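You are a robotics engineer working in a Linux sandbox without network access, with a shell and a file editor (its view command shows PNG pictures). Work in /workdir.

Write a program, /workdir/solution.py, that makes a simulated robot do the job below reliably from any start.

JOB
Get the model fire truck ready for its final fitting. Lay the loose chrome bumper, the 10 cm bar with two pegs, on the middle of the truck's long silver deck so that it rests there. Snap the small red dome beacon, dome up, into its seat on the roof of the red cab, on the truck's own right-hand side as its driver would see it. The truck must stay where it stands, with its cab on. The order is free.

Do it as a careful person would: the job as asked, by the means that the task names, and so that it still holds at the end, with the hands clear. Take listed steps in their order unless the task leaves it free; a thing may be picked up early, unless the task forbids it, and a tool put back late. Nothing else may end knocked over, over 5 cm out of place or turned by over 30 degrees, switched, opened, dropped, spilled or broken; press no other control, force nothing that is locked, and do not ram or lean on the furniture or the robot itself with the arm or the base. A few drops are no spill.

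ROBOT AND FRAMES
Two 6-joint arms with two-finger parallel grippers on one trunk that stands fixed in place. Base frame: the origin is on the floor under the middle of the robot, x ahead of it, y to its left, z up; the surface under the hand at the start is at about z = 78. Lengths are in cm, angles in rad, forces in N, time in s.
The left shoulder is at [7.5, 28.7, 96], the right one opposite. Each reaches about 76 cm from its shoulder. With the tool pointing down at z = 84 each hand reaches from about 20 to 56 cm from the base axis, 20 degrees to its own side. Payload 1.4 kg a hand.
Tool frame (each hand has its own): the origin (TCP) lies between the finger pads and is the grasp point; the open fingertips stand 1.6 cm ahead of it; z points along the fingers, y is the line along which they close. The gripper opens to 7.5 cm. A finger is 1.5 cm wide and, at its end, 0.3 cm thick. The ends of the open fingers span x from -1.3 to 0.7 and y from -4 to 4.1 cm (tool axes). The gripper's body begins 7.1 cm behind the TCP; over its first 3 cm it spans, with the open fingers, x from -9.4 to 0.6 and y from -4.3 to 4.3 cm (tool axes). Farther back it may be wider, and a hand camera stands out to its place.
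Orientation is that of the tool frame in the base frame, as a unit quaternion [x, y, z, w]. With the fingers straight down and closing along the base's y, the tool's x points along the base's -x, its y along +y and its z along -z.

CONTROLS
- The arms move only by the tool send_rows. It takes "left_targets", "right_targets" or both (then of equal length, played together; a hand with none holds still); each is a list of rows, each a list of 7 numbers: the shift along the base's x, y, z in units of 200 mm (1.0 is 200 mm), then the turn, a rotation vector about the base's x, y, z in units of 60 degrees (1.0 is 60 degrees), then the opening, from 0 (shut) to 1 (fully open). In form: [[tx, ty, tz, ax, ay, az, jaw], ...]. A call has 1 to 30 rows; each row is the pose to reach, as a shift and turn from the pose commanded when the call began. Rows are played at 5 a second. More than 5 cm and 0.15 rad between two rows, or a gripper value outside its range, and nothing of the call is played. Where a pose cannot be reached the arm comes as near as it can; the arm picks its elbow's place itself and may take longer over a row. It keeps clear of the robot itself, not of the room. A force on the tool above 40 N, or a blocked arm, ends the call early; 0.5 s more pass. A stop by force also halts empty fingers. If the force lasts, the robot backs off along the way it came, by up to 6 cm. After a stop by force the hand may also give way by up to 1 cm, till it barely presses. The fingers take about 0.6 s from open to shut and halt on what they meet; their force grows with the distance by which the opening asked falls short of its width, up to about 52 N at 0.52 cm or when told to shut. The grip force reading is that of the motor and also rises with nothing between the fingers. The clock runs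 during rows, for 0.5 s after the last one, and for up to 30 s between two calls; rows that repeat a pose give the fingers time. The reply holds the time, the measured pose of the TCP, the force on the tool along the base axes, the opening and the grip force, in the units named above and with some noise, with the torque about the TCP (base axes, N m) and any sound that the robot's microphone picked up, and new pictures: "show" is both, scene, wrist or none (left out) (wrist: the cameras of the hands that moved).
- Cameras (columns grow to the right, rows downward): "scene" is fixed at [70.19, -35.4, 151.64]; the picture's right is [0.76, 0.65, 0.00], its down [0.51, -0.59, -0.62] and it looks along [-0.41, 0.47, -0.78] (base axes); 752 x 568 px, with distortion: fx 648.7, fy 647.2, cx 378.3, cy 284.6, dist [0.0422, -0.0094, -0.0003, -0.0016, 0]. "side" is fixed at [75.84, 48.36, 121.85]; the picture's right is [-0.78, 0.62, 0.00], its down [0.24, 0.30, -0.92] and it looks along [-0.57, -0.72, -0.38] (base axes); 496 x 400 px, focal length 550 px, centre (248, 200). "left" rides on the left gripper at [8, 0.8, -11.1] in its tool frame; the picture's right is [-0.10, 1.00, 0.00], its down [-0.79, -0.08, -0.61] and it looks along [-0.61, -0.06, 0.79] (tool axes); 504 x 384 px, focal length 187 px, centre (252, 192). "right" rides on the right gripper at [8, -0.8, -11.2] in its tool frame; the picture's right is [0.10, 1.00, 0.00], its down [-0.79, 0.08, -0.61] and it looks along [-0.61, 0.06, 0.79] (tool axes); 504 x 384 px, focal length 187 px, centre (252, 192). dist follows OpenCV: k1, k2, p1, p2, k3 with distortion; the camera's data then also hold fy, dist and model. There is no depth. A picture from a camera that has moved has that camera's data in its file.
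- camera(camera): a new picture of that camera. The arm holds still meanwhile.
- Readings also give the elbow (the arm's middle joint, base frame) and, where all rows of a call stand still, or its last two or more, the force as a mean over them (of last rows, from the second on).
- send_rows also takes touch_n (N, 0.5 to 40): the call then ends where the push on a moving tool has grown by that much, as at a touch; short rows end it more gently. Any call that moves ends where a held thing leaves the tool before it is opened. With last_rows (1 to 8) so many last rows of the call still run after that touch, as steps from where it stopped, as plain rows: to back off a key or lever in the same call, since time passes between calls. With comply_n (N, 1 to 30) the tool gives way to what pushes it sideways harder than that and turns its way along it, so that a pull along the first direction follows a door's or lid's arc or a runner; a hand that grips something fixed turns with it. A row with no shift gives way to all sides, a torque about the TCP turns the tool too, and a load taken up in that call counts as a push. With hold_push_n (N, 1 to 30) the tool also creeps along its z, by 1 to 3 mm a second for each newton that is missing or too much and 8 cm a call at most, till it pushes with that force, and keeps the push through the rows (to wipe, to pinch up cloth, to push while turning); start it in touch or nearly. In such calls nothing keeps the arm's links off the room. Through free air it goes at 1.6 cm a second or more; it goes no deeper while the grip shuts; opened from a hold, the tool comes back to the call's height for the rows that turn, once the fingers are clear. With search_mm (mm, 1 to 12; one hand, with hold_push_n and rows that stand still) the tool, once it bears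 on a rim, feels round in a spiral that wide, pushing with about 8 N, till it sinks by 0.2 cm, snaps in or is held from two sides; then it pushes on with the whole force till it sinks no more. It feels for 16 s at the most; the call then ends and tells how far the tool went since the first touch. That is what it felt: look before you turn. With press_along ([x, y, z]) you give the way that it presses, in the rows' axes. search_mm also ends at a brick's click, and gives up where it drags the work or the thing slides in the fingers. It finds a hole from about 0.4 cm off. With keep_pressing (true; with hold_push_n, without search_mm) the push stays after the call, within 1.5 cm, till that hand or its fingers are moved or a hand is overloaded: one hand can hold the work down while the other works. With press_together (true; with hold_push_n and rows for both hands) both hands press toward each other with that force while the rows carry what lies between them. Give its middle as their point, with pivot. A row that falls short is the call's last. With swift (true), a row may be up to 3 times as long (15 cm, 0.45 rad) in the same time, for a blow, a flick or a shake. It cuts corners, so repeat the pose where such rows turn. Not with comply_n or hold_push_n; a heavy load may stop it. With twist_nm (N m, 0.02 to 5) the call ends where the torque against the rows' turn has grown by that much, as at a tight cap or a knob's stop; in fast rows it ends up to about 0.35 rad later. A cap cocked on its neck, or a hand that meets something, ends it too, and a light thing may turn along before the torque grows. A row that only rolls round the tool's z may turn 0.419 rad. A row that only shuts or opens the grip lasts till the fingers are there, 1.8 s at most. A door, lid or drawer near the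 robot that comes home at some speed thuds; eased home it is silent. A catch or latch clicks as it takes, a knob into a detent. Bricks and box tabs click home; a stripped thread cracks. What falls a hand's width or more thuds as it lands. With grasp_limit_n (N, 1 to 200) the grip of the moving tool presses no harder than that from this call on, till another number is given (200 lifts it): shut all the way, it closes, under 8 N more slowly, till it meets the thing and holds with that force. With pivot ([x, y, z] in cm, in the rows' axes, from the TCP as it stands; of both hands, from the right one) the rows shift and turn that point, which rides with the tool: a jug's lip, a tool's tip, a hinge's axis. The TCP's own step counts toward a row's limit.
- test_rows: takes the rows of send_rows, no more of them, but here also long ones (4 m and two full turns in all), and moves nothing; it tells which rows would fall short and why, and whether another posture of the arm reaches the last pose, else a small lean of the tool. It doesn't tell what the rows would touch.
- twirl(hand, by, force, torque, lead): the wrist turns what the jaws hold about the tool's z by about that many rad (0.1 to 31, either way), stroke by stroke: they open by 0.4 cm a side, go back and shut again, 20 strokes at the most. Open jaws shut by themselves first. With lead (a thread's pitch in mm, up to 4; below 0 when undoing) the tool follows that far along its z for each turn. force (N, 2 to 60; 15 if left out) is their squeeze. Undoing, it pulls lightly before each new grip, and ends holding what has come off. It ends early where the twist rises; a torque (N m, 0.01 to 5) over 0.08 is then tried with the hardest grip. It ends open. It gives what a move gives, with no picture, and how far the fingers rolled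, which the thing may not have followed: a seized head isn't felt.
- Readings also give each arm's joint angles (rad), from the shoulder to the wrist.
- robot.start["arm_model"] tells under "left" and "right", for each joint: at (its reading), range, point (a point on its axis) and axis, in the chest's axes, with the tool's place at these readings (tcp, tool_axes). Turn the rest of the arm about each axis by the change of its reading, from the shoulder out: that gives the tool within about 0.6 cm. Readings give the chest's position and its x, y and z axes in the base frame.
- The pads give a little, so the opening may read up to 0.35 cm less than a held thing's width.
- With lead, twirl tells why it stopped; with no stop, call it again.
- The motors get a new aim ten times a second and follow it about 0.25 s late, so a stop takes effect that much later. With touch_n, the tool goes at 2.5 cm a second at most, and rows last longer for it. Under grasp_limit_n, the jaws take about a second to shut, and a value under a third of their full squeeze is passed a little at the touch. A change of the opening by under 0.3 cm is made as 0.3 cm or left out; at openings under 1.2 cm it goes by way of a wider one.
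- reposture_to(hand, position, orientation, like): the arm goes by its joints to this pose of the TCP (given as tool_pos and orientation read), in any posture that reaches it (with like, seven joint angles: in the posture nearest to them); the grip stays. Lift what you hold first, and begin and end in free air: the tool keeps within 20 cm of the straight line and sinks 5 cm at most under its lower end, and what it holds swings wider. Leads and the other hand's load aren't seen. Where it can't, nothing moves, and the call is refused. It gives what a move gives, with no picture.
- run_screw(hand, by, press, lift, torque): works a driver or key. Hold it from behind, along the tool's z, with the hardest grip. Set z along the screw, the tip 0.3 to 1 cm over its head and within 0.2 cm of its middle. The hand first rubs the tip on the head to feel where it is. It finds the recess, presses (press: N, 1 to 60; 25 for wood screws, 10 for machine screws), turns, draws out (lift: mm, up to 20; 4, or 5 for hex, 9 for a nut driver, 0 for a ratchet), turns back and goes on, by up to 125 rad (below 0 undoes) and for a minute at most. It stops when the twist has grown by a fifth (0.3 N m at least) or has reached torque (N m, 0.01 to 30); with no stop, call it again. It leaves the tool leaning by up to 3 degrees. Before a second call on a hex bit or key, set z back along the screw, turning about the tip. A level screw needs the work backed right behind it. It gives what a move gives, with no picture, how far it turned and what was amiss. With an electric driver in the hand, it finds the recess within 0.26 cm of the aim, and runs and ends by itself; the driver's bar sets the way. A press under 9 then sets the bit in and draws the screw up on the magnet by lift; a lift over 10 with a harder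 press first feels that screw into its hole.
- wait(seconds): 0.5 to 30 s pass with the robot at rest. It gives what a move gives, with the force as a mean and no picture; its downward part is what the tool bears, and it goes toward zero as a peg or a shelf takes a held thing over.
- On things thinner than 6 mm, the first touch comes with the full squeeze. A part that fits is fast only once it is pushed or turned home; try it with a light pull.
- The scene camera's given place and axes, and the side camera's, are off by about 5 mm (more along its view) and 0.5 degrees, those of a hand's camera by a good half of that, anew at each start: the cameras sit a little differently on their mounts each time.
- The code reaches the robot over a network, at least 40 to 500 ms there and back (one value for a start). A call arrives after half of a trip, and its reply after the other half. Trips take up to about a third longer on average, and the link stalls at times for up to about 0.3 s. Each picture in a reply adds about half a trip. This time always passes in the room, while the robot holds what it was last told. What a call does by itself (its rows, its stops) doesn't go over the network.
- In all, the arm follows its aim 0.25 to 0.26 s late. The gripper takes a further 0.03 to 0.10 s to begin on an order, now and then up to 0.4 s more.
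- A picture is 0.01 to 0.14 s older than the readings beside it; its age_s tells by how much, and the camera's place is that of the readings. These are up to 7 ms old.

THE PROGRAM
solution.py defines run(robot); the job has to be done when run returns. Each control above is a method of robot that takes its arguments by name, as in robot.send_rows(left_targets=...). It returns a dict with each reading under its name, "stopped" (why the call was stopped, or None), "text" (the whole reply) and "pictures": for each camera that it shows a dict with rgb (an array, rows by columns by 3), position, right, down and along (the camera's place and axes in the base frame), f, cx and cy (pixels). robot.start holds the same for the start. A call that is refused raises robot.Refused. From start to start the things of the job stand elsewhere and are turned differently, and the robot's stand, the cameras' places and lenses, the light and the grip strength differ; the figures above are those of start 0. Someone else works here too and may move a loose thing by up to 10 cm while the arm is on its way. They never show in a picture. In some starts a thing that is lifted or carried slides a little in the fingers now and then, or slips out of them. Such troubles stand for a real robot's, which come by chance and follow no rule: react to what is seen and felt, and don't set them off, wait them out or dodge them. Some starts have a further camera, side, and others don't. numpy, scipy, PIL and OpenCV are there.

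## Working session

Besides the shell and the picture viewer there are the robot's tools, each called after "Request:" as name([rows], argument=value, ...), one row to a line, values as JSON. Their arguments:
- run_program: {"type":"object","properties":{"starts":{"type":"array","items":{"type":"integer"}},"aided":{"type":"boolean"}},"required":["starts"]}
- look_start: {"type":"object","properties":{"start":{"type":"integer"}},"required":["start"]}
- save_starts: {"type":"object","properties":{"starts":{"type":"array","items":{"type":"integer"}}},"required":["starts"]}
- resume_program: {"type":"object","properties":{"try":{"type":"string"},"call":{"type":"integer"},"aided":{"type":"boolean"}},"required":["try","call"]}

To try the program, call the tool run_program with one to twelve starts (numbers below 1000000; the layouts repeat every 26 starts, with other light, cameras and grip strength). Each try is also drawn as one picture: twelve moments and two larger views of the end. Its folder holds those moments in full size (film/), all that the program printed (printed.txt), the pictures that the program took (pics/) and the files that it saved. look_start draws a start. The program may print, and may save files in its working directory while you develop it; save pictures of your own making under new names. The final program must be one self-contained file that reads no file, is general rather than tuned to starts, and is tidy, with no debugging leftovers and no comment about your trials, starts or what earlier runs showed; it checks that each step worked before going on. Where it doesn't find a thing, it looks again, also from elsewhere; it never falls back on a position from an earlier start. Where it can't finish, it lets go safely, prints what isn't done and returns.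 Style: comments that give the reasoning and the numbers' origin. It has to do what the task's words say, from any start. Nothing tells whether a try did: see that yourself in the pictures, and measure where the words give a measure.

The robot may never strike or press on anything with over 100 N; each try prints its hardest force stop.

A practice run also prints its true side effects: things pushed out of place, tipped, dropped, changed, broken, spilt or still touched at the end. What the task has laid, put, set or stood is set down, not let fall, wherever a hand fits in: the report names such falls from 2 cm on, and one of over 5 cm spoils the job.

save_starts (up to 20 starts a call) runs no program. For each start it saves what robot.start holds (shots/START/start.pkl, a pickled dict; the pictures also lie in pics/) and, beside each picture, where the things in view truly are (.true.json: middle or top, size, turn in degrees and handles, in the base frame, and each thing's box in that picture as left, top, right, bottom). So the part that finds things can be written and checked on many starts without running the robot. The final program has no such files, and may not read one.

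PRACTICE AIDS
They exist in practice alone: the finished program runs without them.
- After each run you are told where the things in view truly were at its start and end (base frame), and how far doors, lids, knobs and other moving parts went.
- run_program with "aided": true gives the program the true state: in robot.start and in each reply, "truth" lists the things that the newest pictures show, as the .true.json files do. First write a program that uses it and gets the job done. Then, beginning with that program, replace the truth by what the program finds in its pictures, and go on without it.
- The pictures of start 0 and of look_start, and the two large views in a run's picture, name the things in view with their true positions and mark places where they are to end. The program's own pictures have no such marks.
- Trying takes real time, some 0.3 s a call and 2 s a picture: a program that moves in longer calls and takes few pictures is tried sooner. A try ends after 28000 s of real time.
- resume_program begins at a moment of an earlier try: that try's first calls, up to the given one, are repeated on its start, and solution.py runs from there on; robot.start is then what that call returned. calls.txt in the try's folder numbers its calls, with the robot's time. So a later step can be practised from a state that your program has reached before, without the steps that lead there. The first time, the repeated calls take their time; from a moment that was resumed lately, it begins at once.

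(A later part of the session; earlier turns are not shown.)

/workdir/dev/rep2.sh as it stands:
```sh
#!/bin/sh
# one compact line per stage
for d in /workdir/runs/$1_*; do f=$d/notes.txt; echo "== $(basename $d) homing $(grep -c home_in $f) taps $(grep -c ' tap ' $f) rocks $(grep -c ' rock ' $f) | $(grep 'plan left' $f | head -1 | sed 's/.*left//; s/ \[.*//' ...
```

Request:
run_program(starts=[189,205,220,221,222,223,224,226,228,229,231,241], aided=true)

```text
start 189: the program ran to its end; ended at 259 s after 132 calls; force stops 0; side effects: none; picture: runs/110_start189/film.png
truly, at the start (base frame, cm): chrome bumper middle [56.9, 0.3, 79.4], turned -93.0 degrees; truck deck top [45.2, -3.8, 83.8], turned -90.0 degrees; truck cab middle [45.0, 14.8, 83.8], turned -90.0 degrees; front left wheel middle [40.8, 12.5, 80.1], turned to -0.0 degrees (shut 0.0, open 360.0); boom rest middle [45.0, 7.4, 85.1], turned -90.0 degrees; front right wheel middle [49.2, 12.5, 80.1], turned to -0.0 degrees (shut 0.0, open 360.0); model fire truck middle [44.9, -2.9, 82.1], turned -90.0 degrees; roof beacon middle [57.0, 12.0, 78.6], turned -90.0 degrees; rear left wheel middle [41.5, -15.4, 80.1], turned to -0.0 degrees (shut 0.0, open 360.0); rear right wheel middle [48.4, -15.4, 80.1], turned to -0.0 degrees (shut 0.0, open 360.0); wax tin middle [65.5, -43.0, 78.7], turned -90.0 degrees; dusting brush middle [60.7, -63.4, 78.5], turned -89.0 degrees
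truly, at the end (base frame, cm): chrome bumper middle [46.1, -3.5, 85.0], turned -177.0 degrees; truck deck top [45.2, -4.0, 83.8], turned -90.0 degrees; truck cab middle [44.9, 14.6, 83.8], turned -89.0 degrees; rear left wheel middle [41.6, -15.6, 80.1], turned to 5.6 degrees (shut 0.0, open 360.0); roof beacon middle [47.5, 15.0, 87.7], turned -66.0 degrees; front left wheel middle [40.8, 12.3, 80.1], turned to 5.6 degrees (shut 0.0, open 360.0); rear right wheel middle [48.5, -15.6, 80.1], turned to 5.6 degrees (shut 0.0, open 360.0); boom rest middle [45.0, 7.1, 85.1], turned -90.0 degrees; front right wheel middle [49.2, 12.3, 80.1], turned to 5.6 degrees (shut 0.0, open 360.0)
truly, parts that move: front left wheel turns from 0 (shut) to 360 (open) degrees: -0 at the start, -0 to 5.7 on the way, 5.6 at the end; front right wheel turns from 0 (shut) to 360 (open) degrees: -0 at the start, -0 to 5.7 on the way, 5.6 at the end; rear left wheel turns from 0 (shut) to 360 (open) degrees: -0 at the start, -0 to 5.6 on the way, 5.6 at the end; rear right wheel turns from 0 (shut) to 360 (open) degrees: -0 at the start, -0 to 5.7 on the way, 5.6 at the end; magnifier head turns from -15 (shut) to 60 (open) degrees: -0 at the start, -0 to -0 on the way, -0 at the end
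   #96 heard: snap

start 205: the program ran to its end; ended at 196 s after 102 calls; force stops 0; side effects: none; picture: runs/110_start205/film.png
truly, at the start (base frame, cm): chrome bumper middle [57.4, -19.8, 79.2], turned 20.0 degrees; truck deck top [45.2, -3.8, 83.8], turned -90.0 degrees; truck cab middle [45.0, 14.8, 83.8], turned -90.0 degrees; front left wheel middle [40.8, 12.5, 80.1], turned to -0.0 degrees (shut 0.0, open 360.0); boom rest middle [45.0, 7.3, 85.1], turned -90.0 degrees; model fire truck middle [44.9, -2.9, 82.1], turned -90.0 degrees; front right wheel middle [49.2, 12.5, 80.1], turned to -0.0 degrees (shut 0.0, open 360.0); roof beacon middle [57.0, 12.0, 78.6], turned -90.0 degrees; rear left wheel middle [41.5, -15.4, 80.1], turned to -0.0 degrees (shut 0.0, open 360.0); rear right wheel middle [48.4, -15.4, 80.1], turned to -0.0 degrees (shut 0.0, open 360.0); wax tin middle [65.5, -43.0, 78.7], turned -90.0 degrees
truly, at the end (base frame, cm): chrome bumper middle [45.4, -3.6, 85.0], turned 180.0 degrees; truck deck top [45.2, -4.0, 83.8], turned -90.0 degrees; truck cab middle [45.1, 14.6, 83.8], turned -90.0 degrees; rear left wheel middle [41.6, -15.6, 80.1], turned to 5.6 degrees (shut 0.0, open 360.0); roof beacon middle [47.7, 15.0, 87.7], turned -61.0 degrees; front left wheel middle [40.8, 12.3, 80.1], turned to 5.5 degrees (shut 0.0, open 360.0); rear right wheel middle [48.5, -15.6, 80.1], turned to 5.6 degrees (shut 0.0, open 360.0); boom rest middle [45.0, 7.1, 85.1], turned -90.0 degrees; front right wheel middle [49.2, 12.3, 80.1], turned to 5.5 degrees (shut 0.0, open 360.0)
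truly, parts that move: front left wheel turns from 0 (shut) to 360 (open) degrees: -0 at the start, -0 to 6 on the way, 5.5 at the end; front right wheel turns from 0 (shut) to 360 (open) degrees: -0 at the start, -0 to 6 on the way, 5.5 at the end; rear left wheel turns from 0 (shut) to 360 (open) degrees: -0 at the start, -0 to 5.6 on the way, 5.6 at the end; rear right wheel turns from 0 (shut) to 360 (open) degrees: -0 at the start, -0 to 6.1 on the way, 5.6 at the end; magnifier head turns from -15 (shut) to 60 (open) degrees: -0 at the start, -0 to -0 on the way, -0 at the end; boom turns from 0 (shut) to 45 (open) degrees: 0 at the start, 0 to 0 on the way, 0 at the end
   #58 heard: snap

start 220: the program ran to its end; ended at 271 s after 178 calls; force stops 0; side effects: none; picture: runs/110_start220/film.png
truly, at the start (base frame, cm): chrome bumper middle [54.3, -23.0, 79.2], turned 10.0 degrees; truck deck top [45.2, -8.8, 83.8], turned -90.0 degrees; truck cab middle [45.0, 9.8, 83.8], turned -90.0 degrees; front left wheel middle [40.8, 7.5, 80.1], turned to -0.0 degrees (shut 0.0, open 360.0); boom rest middle [45.0, 2.3, 85.1], turned -90.0 degrees; model fire truck middle [44.9, -7.9, 82.1], turned -90.0 degrees; front right wheel middle [49.2, 7.5, 80.1], turned to -0.0 degrees (shut 0.0, open 360.0); rear left wheel middle [41.5, -20.4, 80.1], turned to -0.0 degrees (shut 0.0, open 360.0); rear right wheel middle [48.4, -20.4, 80.1], turned to -0.0 degrees (shut 0.0, open 360.0); roof beacon middle [57.0, 7.0, 78.6], turned -90.0 degrees; wax tin middle [65.5, -48.0, 78.7], turned -90.0 degrees
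truly, at the end (base frame, cm): chrome bumper middle [44.9, -9.2, 85.0], turned 1.0 degrees; truck deck top [45.2, -9.0, 83.8], turned -90.0 degrees; truck cab middle [44.8, 9.6, 83.8], turned -89.0 degrees; rear left wheel middle [41.5, -20.6, 80.1], turned to 5.6 degrees (shut 0.0, open 360.0); rear right wheel middle [48.4, -20.6, 80.1], turned to 5.6 degrees (shut 0.0, open 360.0); roof beacon middle [47.4, 10.1, 87.7], turned -70.0 degrees; front left wheel middle [40.8, 7.3, 80.1], turned to 5.6 degrees (shut 0.0, open 360.0); model fire truck middle [44.9, -8.1, 82.1], turned -90.0 degrees
truly, parts that move: front left wheel turns from 0 (shut) to 360 (open) degrees: -0 at the start, -0 to 5.7 on the way, 5.6 at the end; front right wheel turns from 0 (shut) to 360 (open) degrees: -0 at the start, -0 to 5.6 on the way, 5.5 at the end; rear left wheel turns from 0 (shut) to 360 (open) degrees: -0 at the start, -0 to 5.7 on the way, 5.6 at the end; rear right wheel turns from 0 (shut) to 360 (open) degrees: -0 at the start, -0 to 5.6 on the way, 5.6 at the end; boom turns from 0 (shut) to 45 (open) degrees: 0 at the start, 0 to 0 on the way, 0 at the end
   #140 heard: snap

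start 221: the program ran to its end; ended at 207 s after 112 calls; force stops 0; side effects: none; picture: runs/110_start221/film.png
truly, at the start (base frame, cm): chrome bumper middle [50.1, -6.1, 79.2], turned 161.0 degrees; truck deck top [40.2, -8.8, 83.8], turned -90.0 degrees; truck cab middle [40.0, 9.8, 83.8], turned -90.0 degrees; model fire truck middle [39.9, -7.9, 82.1], turned -90.0 degrees; rear left wheel middle [36.5, -20.4, 80.1], turned to -0.0 degrees (shut 0.0, open 360.0); boom rest middle [40.0, 2.3, 85.1], turned -90.0 degrees; front left wheel middle [35.8, 7.5, 80.1], turned to -0.0 degrees (shut 0.0, open 360.0); rear right wheel middle [43.4, -20.4, 80.1], turned to -0.0 degrees (shut 0.0, open 360.0); front right wheel middle [44.2, 7.5, 80.1], turned to -0.0 degrees (shut 0.0, open 360.0); roof beacon middle [52.0, 7.0, 78.6], turned -90.0 degrees
truly, at the end (base frame, cm): chrome bumper middle [40.1, -8.9, 85.0], turned -180.0 degrees; truck deck top [40.2, -9.0, 83.8], turned -90.0 degrees; truck cab middle [39.9, 9.7, 83.8], turned -89.0 degrees; rear left wheel middle [36.6, -20.6, 80.1], turned to 5.5 degrees (shut 0.0, open 360.0); rear right wheel middle [43.5, -20.6, 80.1], turned to 5.6 degrees (shut 0.0, open 360.0); roof beacon middle [42.5, 10.1, 87.7], turned -67.0 degrees; front left wheel middle [35.8, 7.3, 80.1], turned to 5.6 degrees (shut 0.0, open 360.0); model fire truck middle [39.9, -8.1, 82.1], turned -90.0 degrees; front right wheel middle [44.2, 7.3, 80.1], turned to 5.6 degrees (shut 0.0, open 360.0); boom rest middle [40.0, 2.1, 85.1], turned -90.0 degrees; wax tin middle [60.5, -48.0, 78.7], turned -90.0 degrees
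truly, parts that move: rear left wheel turns from 0 (shut) to 360 (open) degrees: -0 at the start, -0 to 5.6 on the way, 5.5 at the end; front left wheel turns from 0 (shut) to 360 (open) degrees: -0 at the start, -0 to 5.7 on the way, 5.6 at the end; rear right wheel turns from 0 (shut) to 360 (open) degrees: -0 at the start, -0 to 5.7 on the way, 5.6 at the end; front right wheel turns from 0 (shut) to 360 (open) degrees: -0 at the start, -0 to 5.6 on the way, 5.6 at the end; clothes peg leg turns from 0 (shut) to 14 (open) degrees: -0 at the start, -0 to -0 on the way, -0 at the end
   #74 heard: snap

start 222: the program ran to its end; ended at 214 s after 133 calls; force stops 0; side effects: none; picture: runs/110_start222/film.png
truly, at the start (base frame, cm): chrome bumper middle [56.1, -26.8, 79.2], turned -155.0 degrees; truck deck top [45.2, -8.8, 83.8], turned -90.0 degrees; truck cab middle [45.0, 9.8, 83.8], turned -90.0 degrees; front left wheel middle [40.8, 7.5, 80.1], turned to -0.0 degrees (shut 0.0, open 360.0); boom rest middle [45.0, 2.3, 85.1], turned -90.0 degrees; model fire truck middle [44.9, -7.9, 82.1], turned -90.0 degrees; rear left wheel middle [41.5, -20.4, 80.1], turned to -0.0 degrees (shut 0.0, open 360.0); roof beacon middle [57.0, 7.0, 78.6], turned -90.0 degrees; wax tin middle [65.5, -48.0, 78.7], turned -90.0 degrees
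truly, at the end (base frame, cm): chrome bumper middle [45.4, -9.0, 85.0], turned -180.0 degrees; truck deck top [45.2, -9.0, 83.8], turned -90.0 degrees; truck cab middle [44.8, 9.6, 83.8], turned -88.0 degrees; rear left wheel middle [41.6, -20.6, 80.1], turned to 5.6 degrees (shut 0.0, open 360.0); roof beacon middle [47.4, 10.1, 87.7], turned -73.0 degrees; front left wheel middle [40.8, 7.3, 80.1], turned to 5.7 degrees (shut 0.0, open 360.0); model fire truck middle [44.9, -8.1, 82.1], turned -90.0 degrees
truly, parts that move: front left wheel turns from 0 (shut) to 360 (open) degrees: -0 at the start, -0 to 5.7 on the way, 5.7 at the end; rear left wheel turns from 0 (shut) to 360 (open) degrees: -0 at the start, -0 to 5.6 on the way, 5.6 at the end; front right wheel turns from 0 (shut) to 360 (open) degrees: 5.6 at the start, 5.5 to 5.6 on the way, 5.6 at the end; magnifier head turns from -15 (shut) to 60 (open) degrees: -0 at the start, -0 to -0 on the way, -0 at the end; boom turns from 0 (shut) to 45 (open) degrees: 0 at the start, 0 to 0 on the way, 0 at the end
   #95 heard: snap

start 223: the program ran to its end; ended at 243 s after 123 calls; force stops 0; side effects: none; picture: runs/110_start223/film.png
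truly, at the start (base frame, cm): chrome bumper middle [52.4, -13.3, 79.3], turned 148.0 degrees; truck deck top [40.2, -13.8, 83.8], turned -90.0 degrees; truck cab middle [40.0, 4.8, 83.8], turned -90.0 degrees; front left wheel middle [35.8, 2.5, 80.1], turned to -0.0 degrees (shut 0.0, open 360.0); boom rest middle [40.0, -2.7, 85.1], turned -90.0 degrees; front right wheel middle [44.2, 2.5, 80.1], turned to -0.0 degrees (shut 0.0, open 360.0); model fire truck middle [39.9, -12.9, 82.1], turned -90.0 degrees; roof beacon middle [52.0, 2.0, 78.6], turned -90.0 degrees; rear left wheel middle [36.5, -25.4, 80.1], turned to -0.0 degrees (shut 0.0, open 360.0); rear right wheel middle [43.4, -25.4, 80.1], turned to -0.0 degrees (shut 0.0, open 360.0); wax tin middle [60.5, -53.0, 78.7], turned -90.0 degrees
truly, at the end (base frame, cm): chrome bumper middle [40.7, -13.8, 85.0], turned -180.0 degrees; truck deck top [40.2, -14.0, 83.8], turned -90.0 degrees; truck cab middle [39.9, 4.5, 83.8], turned -89.0 degrees; rear left wheel middle [36.5, -25.6, 80.1], turned to 5.6 degrees (shut 0.0, open 360.0); rear right wheel middle [43.4, -25.6, 80.1], turned to 5.6 degrees (shut 0.0, open 360.0); model fire truck middle [39.9, -13.1, 82.1], turned -90.0 degrees; roof beacon middle [42.5, 4.9, 87.7], turned -68.0 degrees; boom rest middle [40.0, -2.9, 85.1], turned -90.0 degrees; front left wheel middle [35.8, 2.3, 80.1], turned to 5.6 degrees (shut 0.0, open 360.0); clothes peg leg middle [57.1, 54.0, 79.0], turned to -0.0 degrees (shut 0.0, open 14.0)
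truly, parts that move: front left wheel turns from 0 (shut) to 360 (open) degrees: -0 at the start, -0 to 5.9 on the way, 5.6 at the end; front right wheel turns from 0 (shut) to 360 (open) degrees: -0 at the start, -0 to 5.8 on the way, 5.6 at the end; rear left wheel turns from 0 (shut) to 360 (open) degrees: -0 at the start, -0 to 5.8 on the way, 5.6 at the end; rear right wheel turns from 0 (shut) to 360 (open) degrees: -0 at the start, -0 to 5.8 on the way, 5.6 at the end; clothes peg leg turns from 0 (shut) to 14 (open) degrees: -0 at the start, -0 to -0 on the way, -0 at the end
   #86 heard: snap

start 224: the program ran to its end; ended at 199 s after 113 calls; force stops 0; side effects: none; picture: runs/110_start224/film.png
truly, at the start (base frame, cm): chrome bumper middle [57.0, -20.8, 79.4], turned -149.0 degrees; truck deck top [45.2, -8.8, 83.8], turned -90.0 degrees; truck cab middle [45.0, 9.8, 83.8], turned -90.0 degrees; front left wheel middle [40.8, 7.5, 80.1], turned to -0.0 degrees (shut 0.0, open 360.0); boom rest middle [45.0, 2.3, 85.1], turned -90.0 degrees; front right wheel middle [49.2, 7.5, 80.1], turned to -0.0 degrees (shut 0.0, open 360.0); model fire truck middle [44.9, -7.9, 82.1], turned -90.0 degrees; roof beacon middle [57.0, 7.0, 78.6], turned -90.0 degrees; rear left wheel middle [41.5, -20.4, 80.1], turned to -0.0 degrees (shut 0.0, open 360.0); rear right wheel middle [48.4, -20.4, 80.1], turned to -0.0 degrees (shut 0.0, open 360.0); wax tin middle [65.5, -48.0, 78.7], turned -90.0 degrees
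truly, at the end (base frame, cm): chrome bumper middle [45.2, -9.0, 85.0], turned -179.0 degrees; truck deck top [45.2, -9.0, 83.8], turned -90.0 degrees; truck cab middle [44.9, 9.6, 83.8], turned -89.0 degrees; rear left wheel middle [41.5, -20.6, 80.1], turned to 5.6 degrees (shut 0.0, open 360.0); rear right wheel middle [48.4, -20.6, 80.1], turned to 5.6 degrees (shut 0.0, open 360.0); roof beacon middle [47.5, 10.1, 87.7], turned -67.0 degrees; front left wheel middle [40.8, 7.3, 80.1], turned to 5.6 degrees (shut 0.0, open 360.0); model fire truck middle [44.9, -8.1, 82.1], turned -90.0 degrees
truly, parts that move: front left wheel turns from 0 (shut) to 360 (open) degrees: -0 at the start, -0 to 5.7 on the way, 5.6 at the end; front right wheel turns from 0 (shut) to 360 (open) degrees: -0 at the start, -0 to 5.6 on the way, 5.4 at the end; rear left wheel turns from 0 (shut) to 360 (open) degrees: -0 at the start, -0 to 5.6 on the way, 5.6 at the end; rear right wheel turns from 0 (shut) to 360 (open) degrees: -0 at the start, -0 to 5.6 on the way, 5.6 at the end
   #74 heard: snap

start 226: the program ran to its end; ended at 618 s after 591 calls; force stops 0; side effects: none; picture: runs/110_start226/film.png
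truly, at the start (base frame, cm): chrome bumper middle [52.4, -20.5, 79.4], turned 152.0 degrees; truck deck top [40.2, -8.8, 83.8], turned -90.0 degrees; truck cab middle [40.0, 9.8, 83.8], turned -90.0 degrees; front left wheel middle [35.8, 7.5, 80.1], turned to -0.0 degrees (shut 0.0, open 360.0); boom rest middle [40.0, 2.3, 85.1], turned -90.0 degrees; front right wheel middle [44.2, 7.5, 80.1], turned to -0.0 degrees (shut 0.0, open 360.0); model fire truck middle [39.9, -7.9, 82.1], turned -90.0 degrees; roof beacon middle [52.0, 7.0, 78.6], turned -90.0 degrees; rear left wheel middle [36.5, -20.4, 80.1], turned to -0.0 degrees (shut 0.0, open 360.0); rear right wheel middle [43.4, -20.4, 80.1], turned to -0.0 degrees (shut 0.0, open 360.0); wax tin middle [60.5, -48.0, 78.7], turned -90.0 degrees; dusting brush middle [55.7, -68.4, 78.5], turned -89.0 degrees
truly, at the end (base frame, cm): chrome bumper middle [40.4, -9.0, 85.0], turned 179.0 degrees; truck deck top [40.2, -9.4, 83.8], turned -90.0 degrees; truck cab middle [39.8, 9.3, 83.8], turned -88.0 degrees; rear left wheel middle [36.6, -21.0, 80.1], turned to 16.9 degrees (shut 0.0, open 360.0); rear right wheel middle [43.5, -21.0, 80.1], turned to 16.7 degrees (shut 0.0, open 360.0); roof beacon middle [42.4, 9.7, 87.7], turned -75.0 degrees; front left wheel middle [35.8, 6.9, 80.1], turned to 17.0 degrees (shut 0.0, open 360.0); model fire truck middle [39.9, -8.5, 82.1], turned -90.0 degrees; wax tin middle [60.5, -48.0, 78.7], turned -90.0 degrees; front right wheel middle [44.2, 6.9, 80.1], turned to 16.9 degrees (shut 0.0, open 360.0); boom rest middle [40.0, 1.7, 85.1], turned -90.0 degrees; clothes peg leg middle [57.1, 59.0, 79.0], turned to -0.0 degrees (shut 0.0, open 14.0)
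truly, parts that move: front left wheel turns from 0 (shut) to 360 (open) degrees: -0 at the start, -0 to 20.2 on the way, 17 at the end; front right wheel turns from 0 (shut) to 360 (open) degrees: -0 at the start, -0 to 20.2 on the way, 16.9 at the end; rear left wheel turns from 0 (shut) to 360 (open) degrees: -0 at the start, -0 to 16.9 on the way, 16.9 at the end; rear right wheel turns from 0 (shut) to 360 (open) degrees: -0 at the start, -0 to 20 on the way, 16.7 at the end; clothes peg leg turns from 0 (shut) to 14 (open) degrees: -0 at the start, -0 to -0 on the way, -0 at the end
   #551 heard: snap

start 228: the program ran to its end; ended at 283 s after 191 calls; force stops 0; side effects: none; picture: runs/110_start228/film.png
truly, at the start (base frame, cm): chrome bumper middle [56.6, -19.3, 79.4], turned 124.0 degrees; truck deck top [45.2, -3.8, 83.8], turned -90.0 degrees; truck cab middle [45.0, 14.8, 83.8], turned -90.0 degrees; front left wheel middle [40.8, 12.5, 80.1], turned to -0.0 degrees (shut 0.0, open 360.0); boom rest middle [45.0, 7.4, 85.1], turned -90.0 degrees; front right wheel middle [49.2, 12.5, 80.1], turned to -0.0 degrees (shut 0.0, open 360.0); model fire truck middle [44.9, -2.9, 82.1], turned -90.0 degrees; roof beacon middle [57.0, 12.0, 78.6], turned -90.0 degrees; rear left wheel middle [41.5, -15.4, 80.1], turned to -0.0 degrees (shut 0.0, open 360.0); rear right wheel middle [48.4, -15.4, 80.1], turned to -0.0 degrees (shut 0.0, open 360.0); wax tin middle [65.5, -43.0, 78.7], turned -90.0 degrees; dusting brush middle [60.7, -63.4, 78.5], turned -89.0 degrees
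truly, at the end (base frame, cm): chrome bumper middle [45.4, -4.1, 85.0], turned -179.0 degrees; truck deck top [45.2, -4.0, 83.8], turned -90.0 degrees; truck cab middle [44.8, 14.6, 83.8], turned -89.0 degrees; rear left wheel middle [41.6, -15.6, 80.1], turned to 5.7 degrees (shut 0.0, open 360.0); roof beacon middle [47.4, 15.0, 87.7], turned -69.0 degrees; front left wheel middle [40.8, 12.3, 80.1], turned to 5.6 degrees (shut 0.0, open 360.0); rear right wheel middle [48.5, -15.6, 80.1], turned to 5.5 degrees (shut 0.0, open 360.0); boom rest middle [45.0, 7.1, 85.1], turned -90.0 degrees; front right wheel middle [49.2, 12.3, 80.1], turned to 5.6 degrees (shut 0.0, open 360.0)
truly, parts that move: front left wheel turns from 0 (shut) to 360 (open) degrees: -0 at the start, -0 to 6.2 on the way, 5.6 at the end; front right wheel turns from 0 (shut) to 360 (open) degrees: -0 at the start, -0 to 6.2 on the way, 5.6 at the end; rear left wheel turns from 0 (shut) to 360 (open) degrees: -0 at the start, -0 to 5.7 on the way, 5.7 at the end; rear right wheel turns from 0 (shut) to 360 (open) degrees: -0 at the start, -0 to 6.2 on the way, 5.5 at the end
   #154 heard: snap

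start 229: the program ran to its end; ended at 646 s after 402 calls; force stops 0; side effects: none; picture: runs/110_start229/film.png
truly, at the start (base frame, cm): chrome bumper middle [58.5, -15.2, 79.3], turned 5.0 degrees; truck deck top [45.2, -3.8, 83.8], turned -90.0 degrees; truck cab middle [45.0, 14.8, 83.8], turned -90.0 degrees; boom rest middle [45.0, 7.3, 85.1], turned -90.0 degrees; front left wheel middle [40.8, 12.5, 80.1], turned to -0.0 degrees (shut 0.0, open 360.0); model fire truck middle [44.9, -2.9, 82.1], turned -90.0 degrees; front right wheel middle [49.2, 12.5, 80.1], turned to -0.0 degrees (shut 0.0, open 360.0); rear left wheel middle [41.5, -15.4, 80.1], turned to -0.0 degrees (shut 0.0, open 360.0); roof beacon middle [57.0, 12.0, 78.6], turned -90.0 degrees; rear right wheel middle [48.4, -15.4, 80.1], turned to -0.0 degrees (shut 0.0, open 360.0); wax tin middle [65.5, -43.0, 78.7], turned -90.0 degrees
truly, at the end (base frame, cm): chrome bumper middle [44.8, -4.1, 85.0], turned 0.0 degrees; truck deck top [45.2, -4.0, 83.8], turned -90.0 degrees; truck cab middle [44.9, 14.6, 83.8], turned -89.0 degrees; rear left wheel middle [41.6, -15.6, 80.1], turned to 5.6 degrees (shut 0.0, open 360.0); roof beacon middle [47.5, 15.1, 87.7], turned -70.0 degrees; rear right wheel middle [48.5, -15.6, 80.1], turned to 5.6 degrees (shut 0.0, open 360.0); boom rest middle [45.0, 7.2, 85.1], turned -90.0 degrees; front right wheel middle [49.2, 12.3, 80.1], turned to 5.6 degrees (shut 0.0, open 360.0)
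truly, parts that move: front left wheel turns from 0 (shut) to 360 (open) degrees: -0 at the start, -0 to 6 on the way, 5.6 at the end; front right wheel turns from 0 (shut) to 360 (open) degrees: -0 at the start, -0 to 5.9 on the way, 5.6 at the end; rear left wheel turns from 0 (shut) to 360 (open) degrees: -0 at the start, -0 to 5.6 on the way, 5.6 at the end; rear right wheel turns from 0 (shut) to 360 (open) degrees: -0 at the start, -0 to 5.9 on the way, 5.6 at the end
   #342 heard: snap
Setback: the bumper has been moved

start 231: the program ran to its end; ended at 206 s after 114 calls; force stops 0; side effects: none; picture: runs/110_start231/film.png
truly, at the start (base frame, cm): chrome bumper middle [57.4, -19.8, 79.2], turned 20.0 degrees; truck deck top [45.2, -3.8, 83.8], turned -90.0 degrees; truck cab middle [45.0, 14.8, 83.8], turned -90.0 degrees; front left wheel middle [40.8, 12.5, 80.1], turned to -0.0 degrees (shut 0.0, open 360.0); boom rest middle [45.0, 7.3, 85.1], turned -90.0 degrees; front right wheel middle [49.2, 12.5, 80.1], turned to -0.0 degrees (shut 0.0, open 360.0); model fire truck middle [44.9, -2.9, 82.1], turned -90.0 degrees; roof beacon middle [57.0, 12.0, 78.6], turned -90.0 degrees; rear left wheel middle [41.5, -15.4, 80.1], turned to -0.0 degrees (shut 0.0, open 360.0); rear right wheel middle [48.4, -15.4, 80.1], turned to -0.0 degrees (shut 0.0, open 360.0); wax tin middle [65.5, -43.0, 78.7], turned -90.0 degrees; dusting brush middle [60.7, -63.4, 78.5], turned -89.0 degrees; cement brush middle [64.5, -61.1, 78.3], turned -92.0 degrees
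truly, at the end (base frame, cm): chrome bumper middle [45.4, -4.0, 85.0], turned 179.0 degrees; truck deck top [45.2, -4.0, 83.8], turned -90.0 degrees; truck cab middle [44.9, 14.5, 83.8], turned -89.0 degrees; rear left wheel middle [41.5, -15.6, 80.1], turned to 5.6 degrees (shut 0.0, open 360.0); roof beacon middle [47.5, 15.0, 87.7], turned -64.0 degrees; front left wheel middle [40.8, 12.3, 80.1], turned to 5.6 degrees (shut 0.0, open 360.0); rear right wheel middle [48.4, -15.6, 80.1], turned to 5.6 degrees (shut 0.0, open 360.0); boom rest middle [45.0, 7.1, 85.1], turned -90.0 degrees; front right wheel middle [49.2, 12.3, 80.1], turned to 5.6 degrees (shut 0.0, open 360.0)
truly, parts that move: front left wheel turns from 0 (shut) to 360 (open) degrees: -0 at the start, -0 to 5.6 on the way, 5.6 at the end; front right wheel turns from 0 (shut) to 360 (open) degrees: -0 at the start, -0 to 5.6 on the way, 5.6 at the end; rear left wheel turns from 0 (shut) to 360 (open) degrees: -0 at the start, -0 to 5.6 on the way, 5.6 at the end; rear right wheel turns from 0 (shut) to 360 (open) degrees: -0 at the start, -0 to 5.6 on the way, 5.6 at the end; magnifier head turns from -15 (shut) to 60 (open) degrees: -0 at the start, -0 to -0 on the way, -0 at the end; boom turns from 0 (shut) to 45 (open) degrees: 0 at the start, 0 to 0 on the way, 0 at the end
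   #74 heard: snap

start 241: the program ran to its end; ended at 240 s after 125 calls; force stops 0; side effects: none; picture: runs/110_start241/film.png
truly, at the start (base frame, cm): chrome bumper middle [56.9, 0.3, 79.4], turned -93.0 degrees; truck deck top [45.2, -3.8, 83.8], turned -90.0 degrees; truck cab middle [45.0, 14.8, 83.8], turned -90.0 degrees; front left wheel middle [40.8, 12.5, 80.1], turned to -0.0 degrees (shut 0.0, open 360.0); boom rest middle [45.0, 7.4, 85.1], turned -90.0 degrees; model fire truck middle [44.9, -2.9, 82.1], turned -90.0 degrees; front right wheel middle [49.2, 12.5, 80.1], turned to -0.0 degrees (shut 0.0, open 360.0); roof beacon middle [57.0, 12.0, 78.6], turned -90.0 degrees; rear left wheel middle [41.5, -15.4, 80.1], turned to -0.0 degrees (shut 0.0, open 360.0); rear right wheel middle [48.4, -15.4, 80.1], turned to -0.0 degrees (shut 0.0, open 360.0); wax tin middle [65.5, -43.0, 78.7], turned -90.0 degrees; dusting brush middle [60.7, -63.4, 78.5], turned -89.0 degrees
truly, at the end (base frame, cm): chrome bumper middle [45.8, -3.2, 85.0], turned -175.0 degrees; truck deck top [45.2, -3.6, 83.8], turned -90.0 degrees; truck cab middle [44.9, 15.0, 83.8], turned -89.0 degrees; roof beacon middle [47.5, 15.4, 87.7], turned -66.0 degrees; rear left wheel middle [41.6, -15.2, 80.1], turned to -5.6 degrees (shut 0.0, open 360.0); front left wheel middle [40.8, 12.7, 80.1], turned to -5.5 degrees (shut 0.0, open 360.0); rear right wheel middle [48.5, -15.2, 80.1], turned to -5.7 degrees (shut 0.0, open 360.0); boom rest middle [45.0, 7.6, 85.1], turned -90.0 degrees; front right wheel middle [49.2, 12.7, 80.1], turned to -5.6 degrees (shut 0.0, open 360.0)
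truly, parts that move: front left wheel turns from 0 (shut) to 360 (open) degrees: -0 at the start, -11.7 to -0 on the way, -5.5 at the end; front right wheel turns from 0 (shut) to 360 (open) degrees: -0 at the start, -11.7 to -0 on the way, -5.6 at the end; rear left wheel turns from 0 (shut) to 360 (open) degrees: -0 at the start, -11.7 to -0 on the way, -5.6 at the end; rear right wheel turns from 0 (shut) to 360 (open) degrees: -0 at the start, -11.8 to -0 on the way, -5.7 at the end; magnifier head turns from -15 (shut) to 60 (open) degrees: -0 at the start, -0 to -0 on the way, -0 at the end
   #87 heard: snap
```

```bash
cd /workdir/dev; ./rep2.sh 110 | cut -c1-260; grep -h squeeze ../runs/110_*/notes.txt | cut -d' ' -f3,4 | paste - - | tr '\n' ';'
```

```text
== 110_start189 homing 32 taps 2 rocks 0 |  (25.11 -55 27) t0 w0.61  |  right (91.27 (180 10 (2.00 0 0) 3.90 8) -10 40 0)  w 2.58 t3 y-99  | bu[  1.2 -18.1  85. ] t0 y-177
== 110_start205 homing 19 taps 1 rocks 0 |  (25.76 -55 27) t2 w0.59  |  right (42.51 (-90 10 (-0.15 0 0) 2.80 0) 0 8 4)  w 1.41 t3 y20  | bu[  0.3 -18.2  85. ] t0 y180
== 110_start220 homing 44 taps 5 rocks 0 |  (33.60 -50 30) t2 w0.65  |  right (40.16 (0 10 (2.00 0 0) 3.90 8) 0 8 0)  w 2.59 t1 y10  | bu[  0.1 -18.8  85. ] t0 y1
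== 110_start221 homing 15 taps 4 rocks 1 |  (18.12 -55 21) t2 w0.64  |  right (36.94 (-90 10 (-0.15 0 0) 2.80 0) 0 12 0)  w 1.41 t1 y161  | bu[  0.2 -18.6  85. ] t0 y-180
== 110_start222 homing 25 taps 3 rocks 0 |  (31.99 -50 30) t3 w0.63  |  right (32.23 (-90 10 (-0.15 0 0) 2.80 0) 0 4 0)  w 1.39 t1 y-155  | bu[  0.6 -18.6  85. ] t0 y-180
== 110_start223 homing 24 taps 3 rocks 0 |  (29.17 -55 30) t1 w0.6  |  right (36.62 (180 10 (2.00 0 0) 3.90 8) 0 4 0)  w 2.59 t5 y148  | bu[  0.8 -18.3  85. ] t0 y-180
== 110_start224 homing 22 taps 2 rocks 0 |  (42.67 -55 30) t2 w0.6  |  right (41.44 (-90 10 (-0.15 0 0) 2.80 0) 0 4 -4)  w 1.4 t1 y-149  | bu[  0.3 -18.6  85. ] t0 y-179
== 110_start226 homing 15 taps 82 rocks 2 |  (18.12 -55 21) t5 w0.63  |  right (24.50 (-90 10 (-0.15 0 0) 2.80 0) 0 0 0)  w 1.4 t2 y151  | bu[  0.6 -18.3  85. ] t0 y179
== 110_start228 homing 39 taps 3 rocks 19 |  (27.12 -55 30) t0 w0.62  |  right (40.53 (-90 10 (-0.15 0 0) 2.80 0) 0 16 0)  w 1.4 t2 y123  | bu[  0.6 -18.7  85. ] t0 y-179
== 110_start229 homing 124 taps 2 rocks 19 |  (24.12 -55 27) t1 w0.6  |  right (44.21 (0 10 (2.00 0 0) 3.90 8) 0 12 0)  w 2.57 t1 y19  | bu[ -0.1 -18.7  85. ] t0 y0
#361 TROUBLE lay_bumper the bumper has been moved be[ 2.6 0.5 87.7] t0 y-70> bu[ 10.3 -34.6 79.2] t0 y18 
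== 110_start231 homing 25 taps 1 rocks 0 |  (27.12 -55 30) t0 w0.62  |  right (42.51 (-90 10 (-0.15 0 0) 2.80 0) 0 8 4)  w 1.4 t3 y20  | bu[  0.5 -18.5  85. ] t0 y179
== 110_start241 homing 27 taps 1 rocks 0 |  (27.12 -55 30) t0 w0.59  |  right (94.37 (180 10 (2.00 0 0) 3.90 8) -10 40 0)  w 2.59 t6 y-96  | bu[  0.9 -18.2  85. ] t0 y-175
0.61 37.9	0.61 37.1;0.63 53.2	0.59 54.0;0.65 21.4	0.65 20.7;0.64 26.0	0.64 26.2;0.63 28.2	0.63 28.4;0.6 56.0	0.6 56.4;0.66 9.3	0.6 57.8;0.63 43.0	0.63 43.8;0.62 36.0	0.62 37.2;0.6 59.0	0.6 58.5;0.62 33.3	0.62 33.1;0.59 41.9	0.59 42.1;
```

```bash
cd /workdir/dev; ls; ls src; wc -l src/*; cat fin.py; cat mk.sh
```

```text
__pycache__
_x.py
a.txt
b.txt
b1.py
b10.py
b11.py
b2.py
b3.py
b4.py
b5.py
b6.py
b7.py
b8.py
b9.py
bv_052_start17.pkl
bv_052_start7.pkl
bviews.pkl
c1.py
cams2_005_start0_left.pkl
cams2_015_start5_left.pkl
cams2_030_start5_left.pkl
cams2_032_start9_left.pkl
cams2_032_start9_right.pkl
cams_004_start0.pkl
cams_005_start0.pkl
core.py
core_old.py
cov.py
crop.py
d1.py
e1.py
e10.py
e11.py
e12.py
e13.py
e14.py
e15.py
e16.py
e2.py
e3.py
e4.py
e5.py
e6.py
e7.py
e8.py
e9.py
ed1.py
ed2.py
f1.py
f2.py
fb.py
fin.py
final_093.py
ft.pkl
g1.py
geo.py
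h1.py
h2.py
h_a.pkl
h_b.pkl
hs.pkl
j1.py
j2.py
j3.py
j4.py
j5.py
j6.py
j7.py
k1.py
k2.py
k3.py
kin.py
l1.py
l2.py
l3.py
l4.py
l5.py
l5.txt
l6.py
l7.py
lg.py
lg2.py
list.py
look.pkl
m.png
m1.png
m2.png
mk.sh
mont.py
mv.py
mviews
o0.png
o1.png
o1.py
o2.png
o2.py
o3.py
o4.py
o5.py
o6.py
o7.py
o8.py
ortho.pkl
ortho2.pkl
p1.py
poses.py
r1.py
r2.py
r3.py
r4.py
r5.py
r6.py
r7.py
rep.sh
rep2.sh
replay.py
roof.pkl
rs.sh
s1.py
sb1.pkl
sh.py
sh2.py
src
src_034
src_042
src_052
src_061
src_066
src_069
src_082
src_090
src_091
src_093
src_098
src_102
sub.py
t1.py
t10.py
t11.py
t2.py
t3.py
t4.py
t5.py
t6.py
t7.py
t8.py
t9.py
tb.py
tc.py
td.py
te.py
tf.py
tg.py
th.py
ti.py
tj.py
tk.py
tl.py
tm.py
tn.py
tw.pkl
u1.py
u1.txt
u2.py
u3.py
v1.py
v2.py
v3.py
v4.py
v5.py
w1.py
w2.py
x1.py
x2.py
x3.py
x4.py
x5.py
x6.py
x7.py
x8.py
x9.py
xa.py
xb.py
xc.py
xd.py
xlib.py
y1.py
y10.py
y11.py
y12.py
y13.py
y14.py
y15.py
y16.py
y17.py
y18.py
y2.py
y3.py
y3b.py
y4.py
y5.py
y6.py
y7.py
y8.py
y9.py
z1.py
zoom.py
zz.sh
a_head.py
b_vis.py
c_find.py
d_arm.py
e_job.py
z_dev.py
   84 src/a_head.py
  274 src/b_vis.py
  134 src/c_find.py
  358 src/d_arm.py
  751 src/e_job.py
   49 src/z_dev.py
 1650 total
# final build: strip dev lines
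import re
s=''.join(open('/workdir/dev/src/'+f).read() for f in ('a_head.py','b_vis.py','c_find.py','d_arm.py','e_job.py'))
s='\n'.join(l for l in s.split('\n') if not re.match(r'\s*note\(',l) and '#dev' not in l)
s=re.sub(r'\n\n+(# -{60,})',r'\n\n\n\1',s)
open('/workdir/solution.py','w').write(s.rstrip('\n')+'\n')
#!/bin/sh
cd /workdir/dev/src; cat a_head.py b_vis.py c_find.py d_arm.py e_job.py z_dev.py $1 > /workdir/solution.py
```

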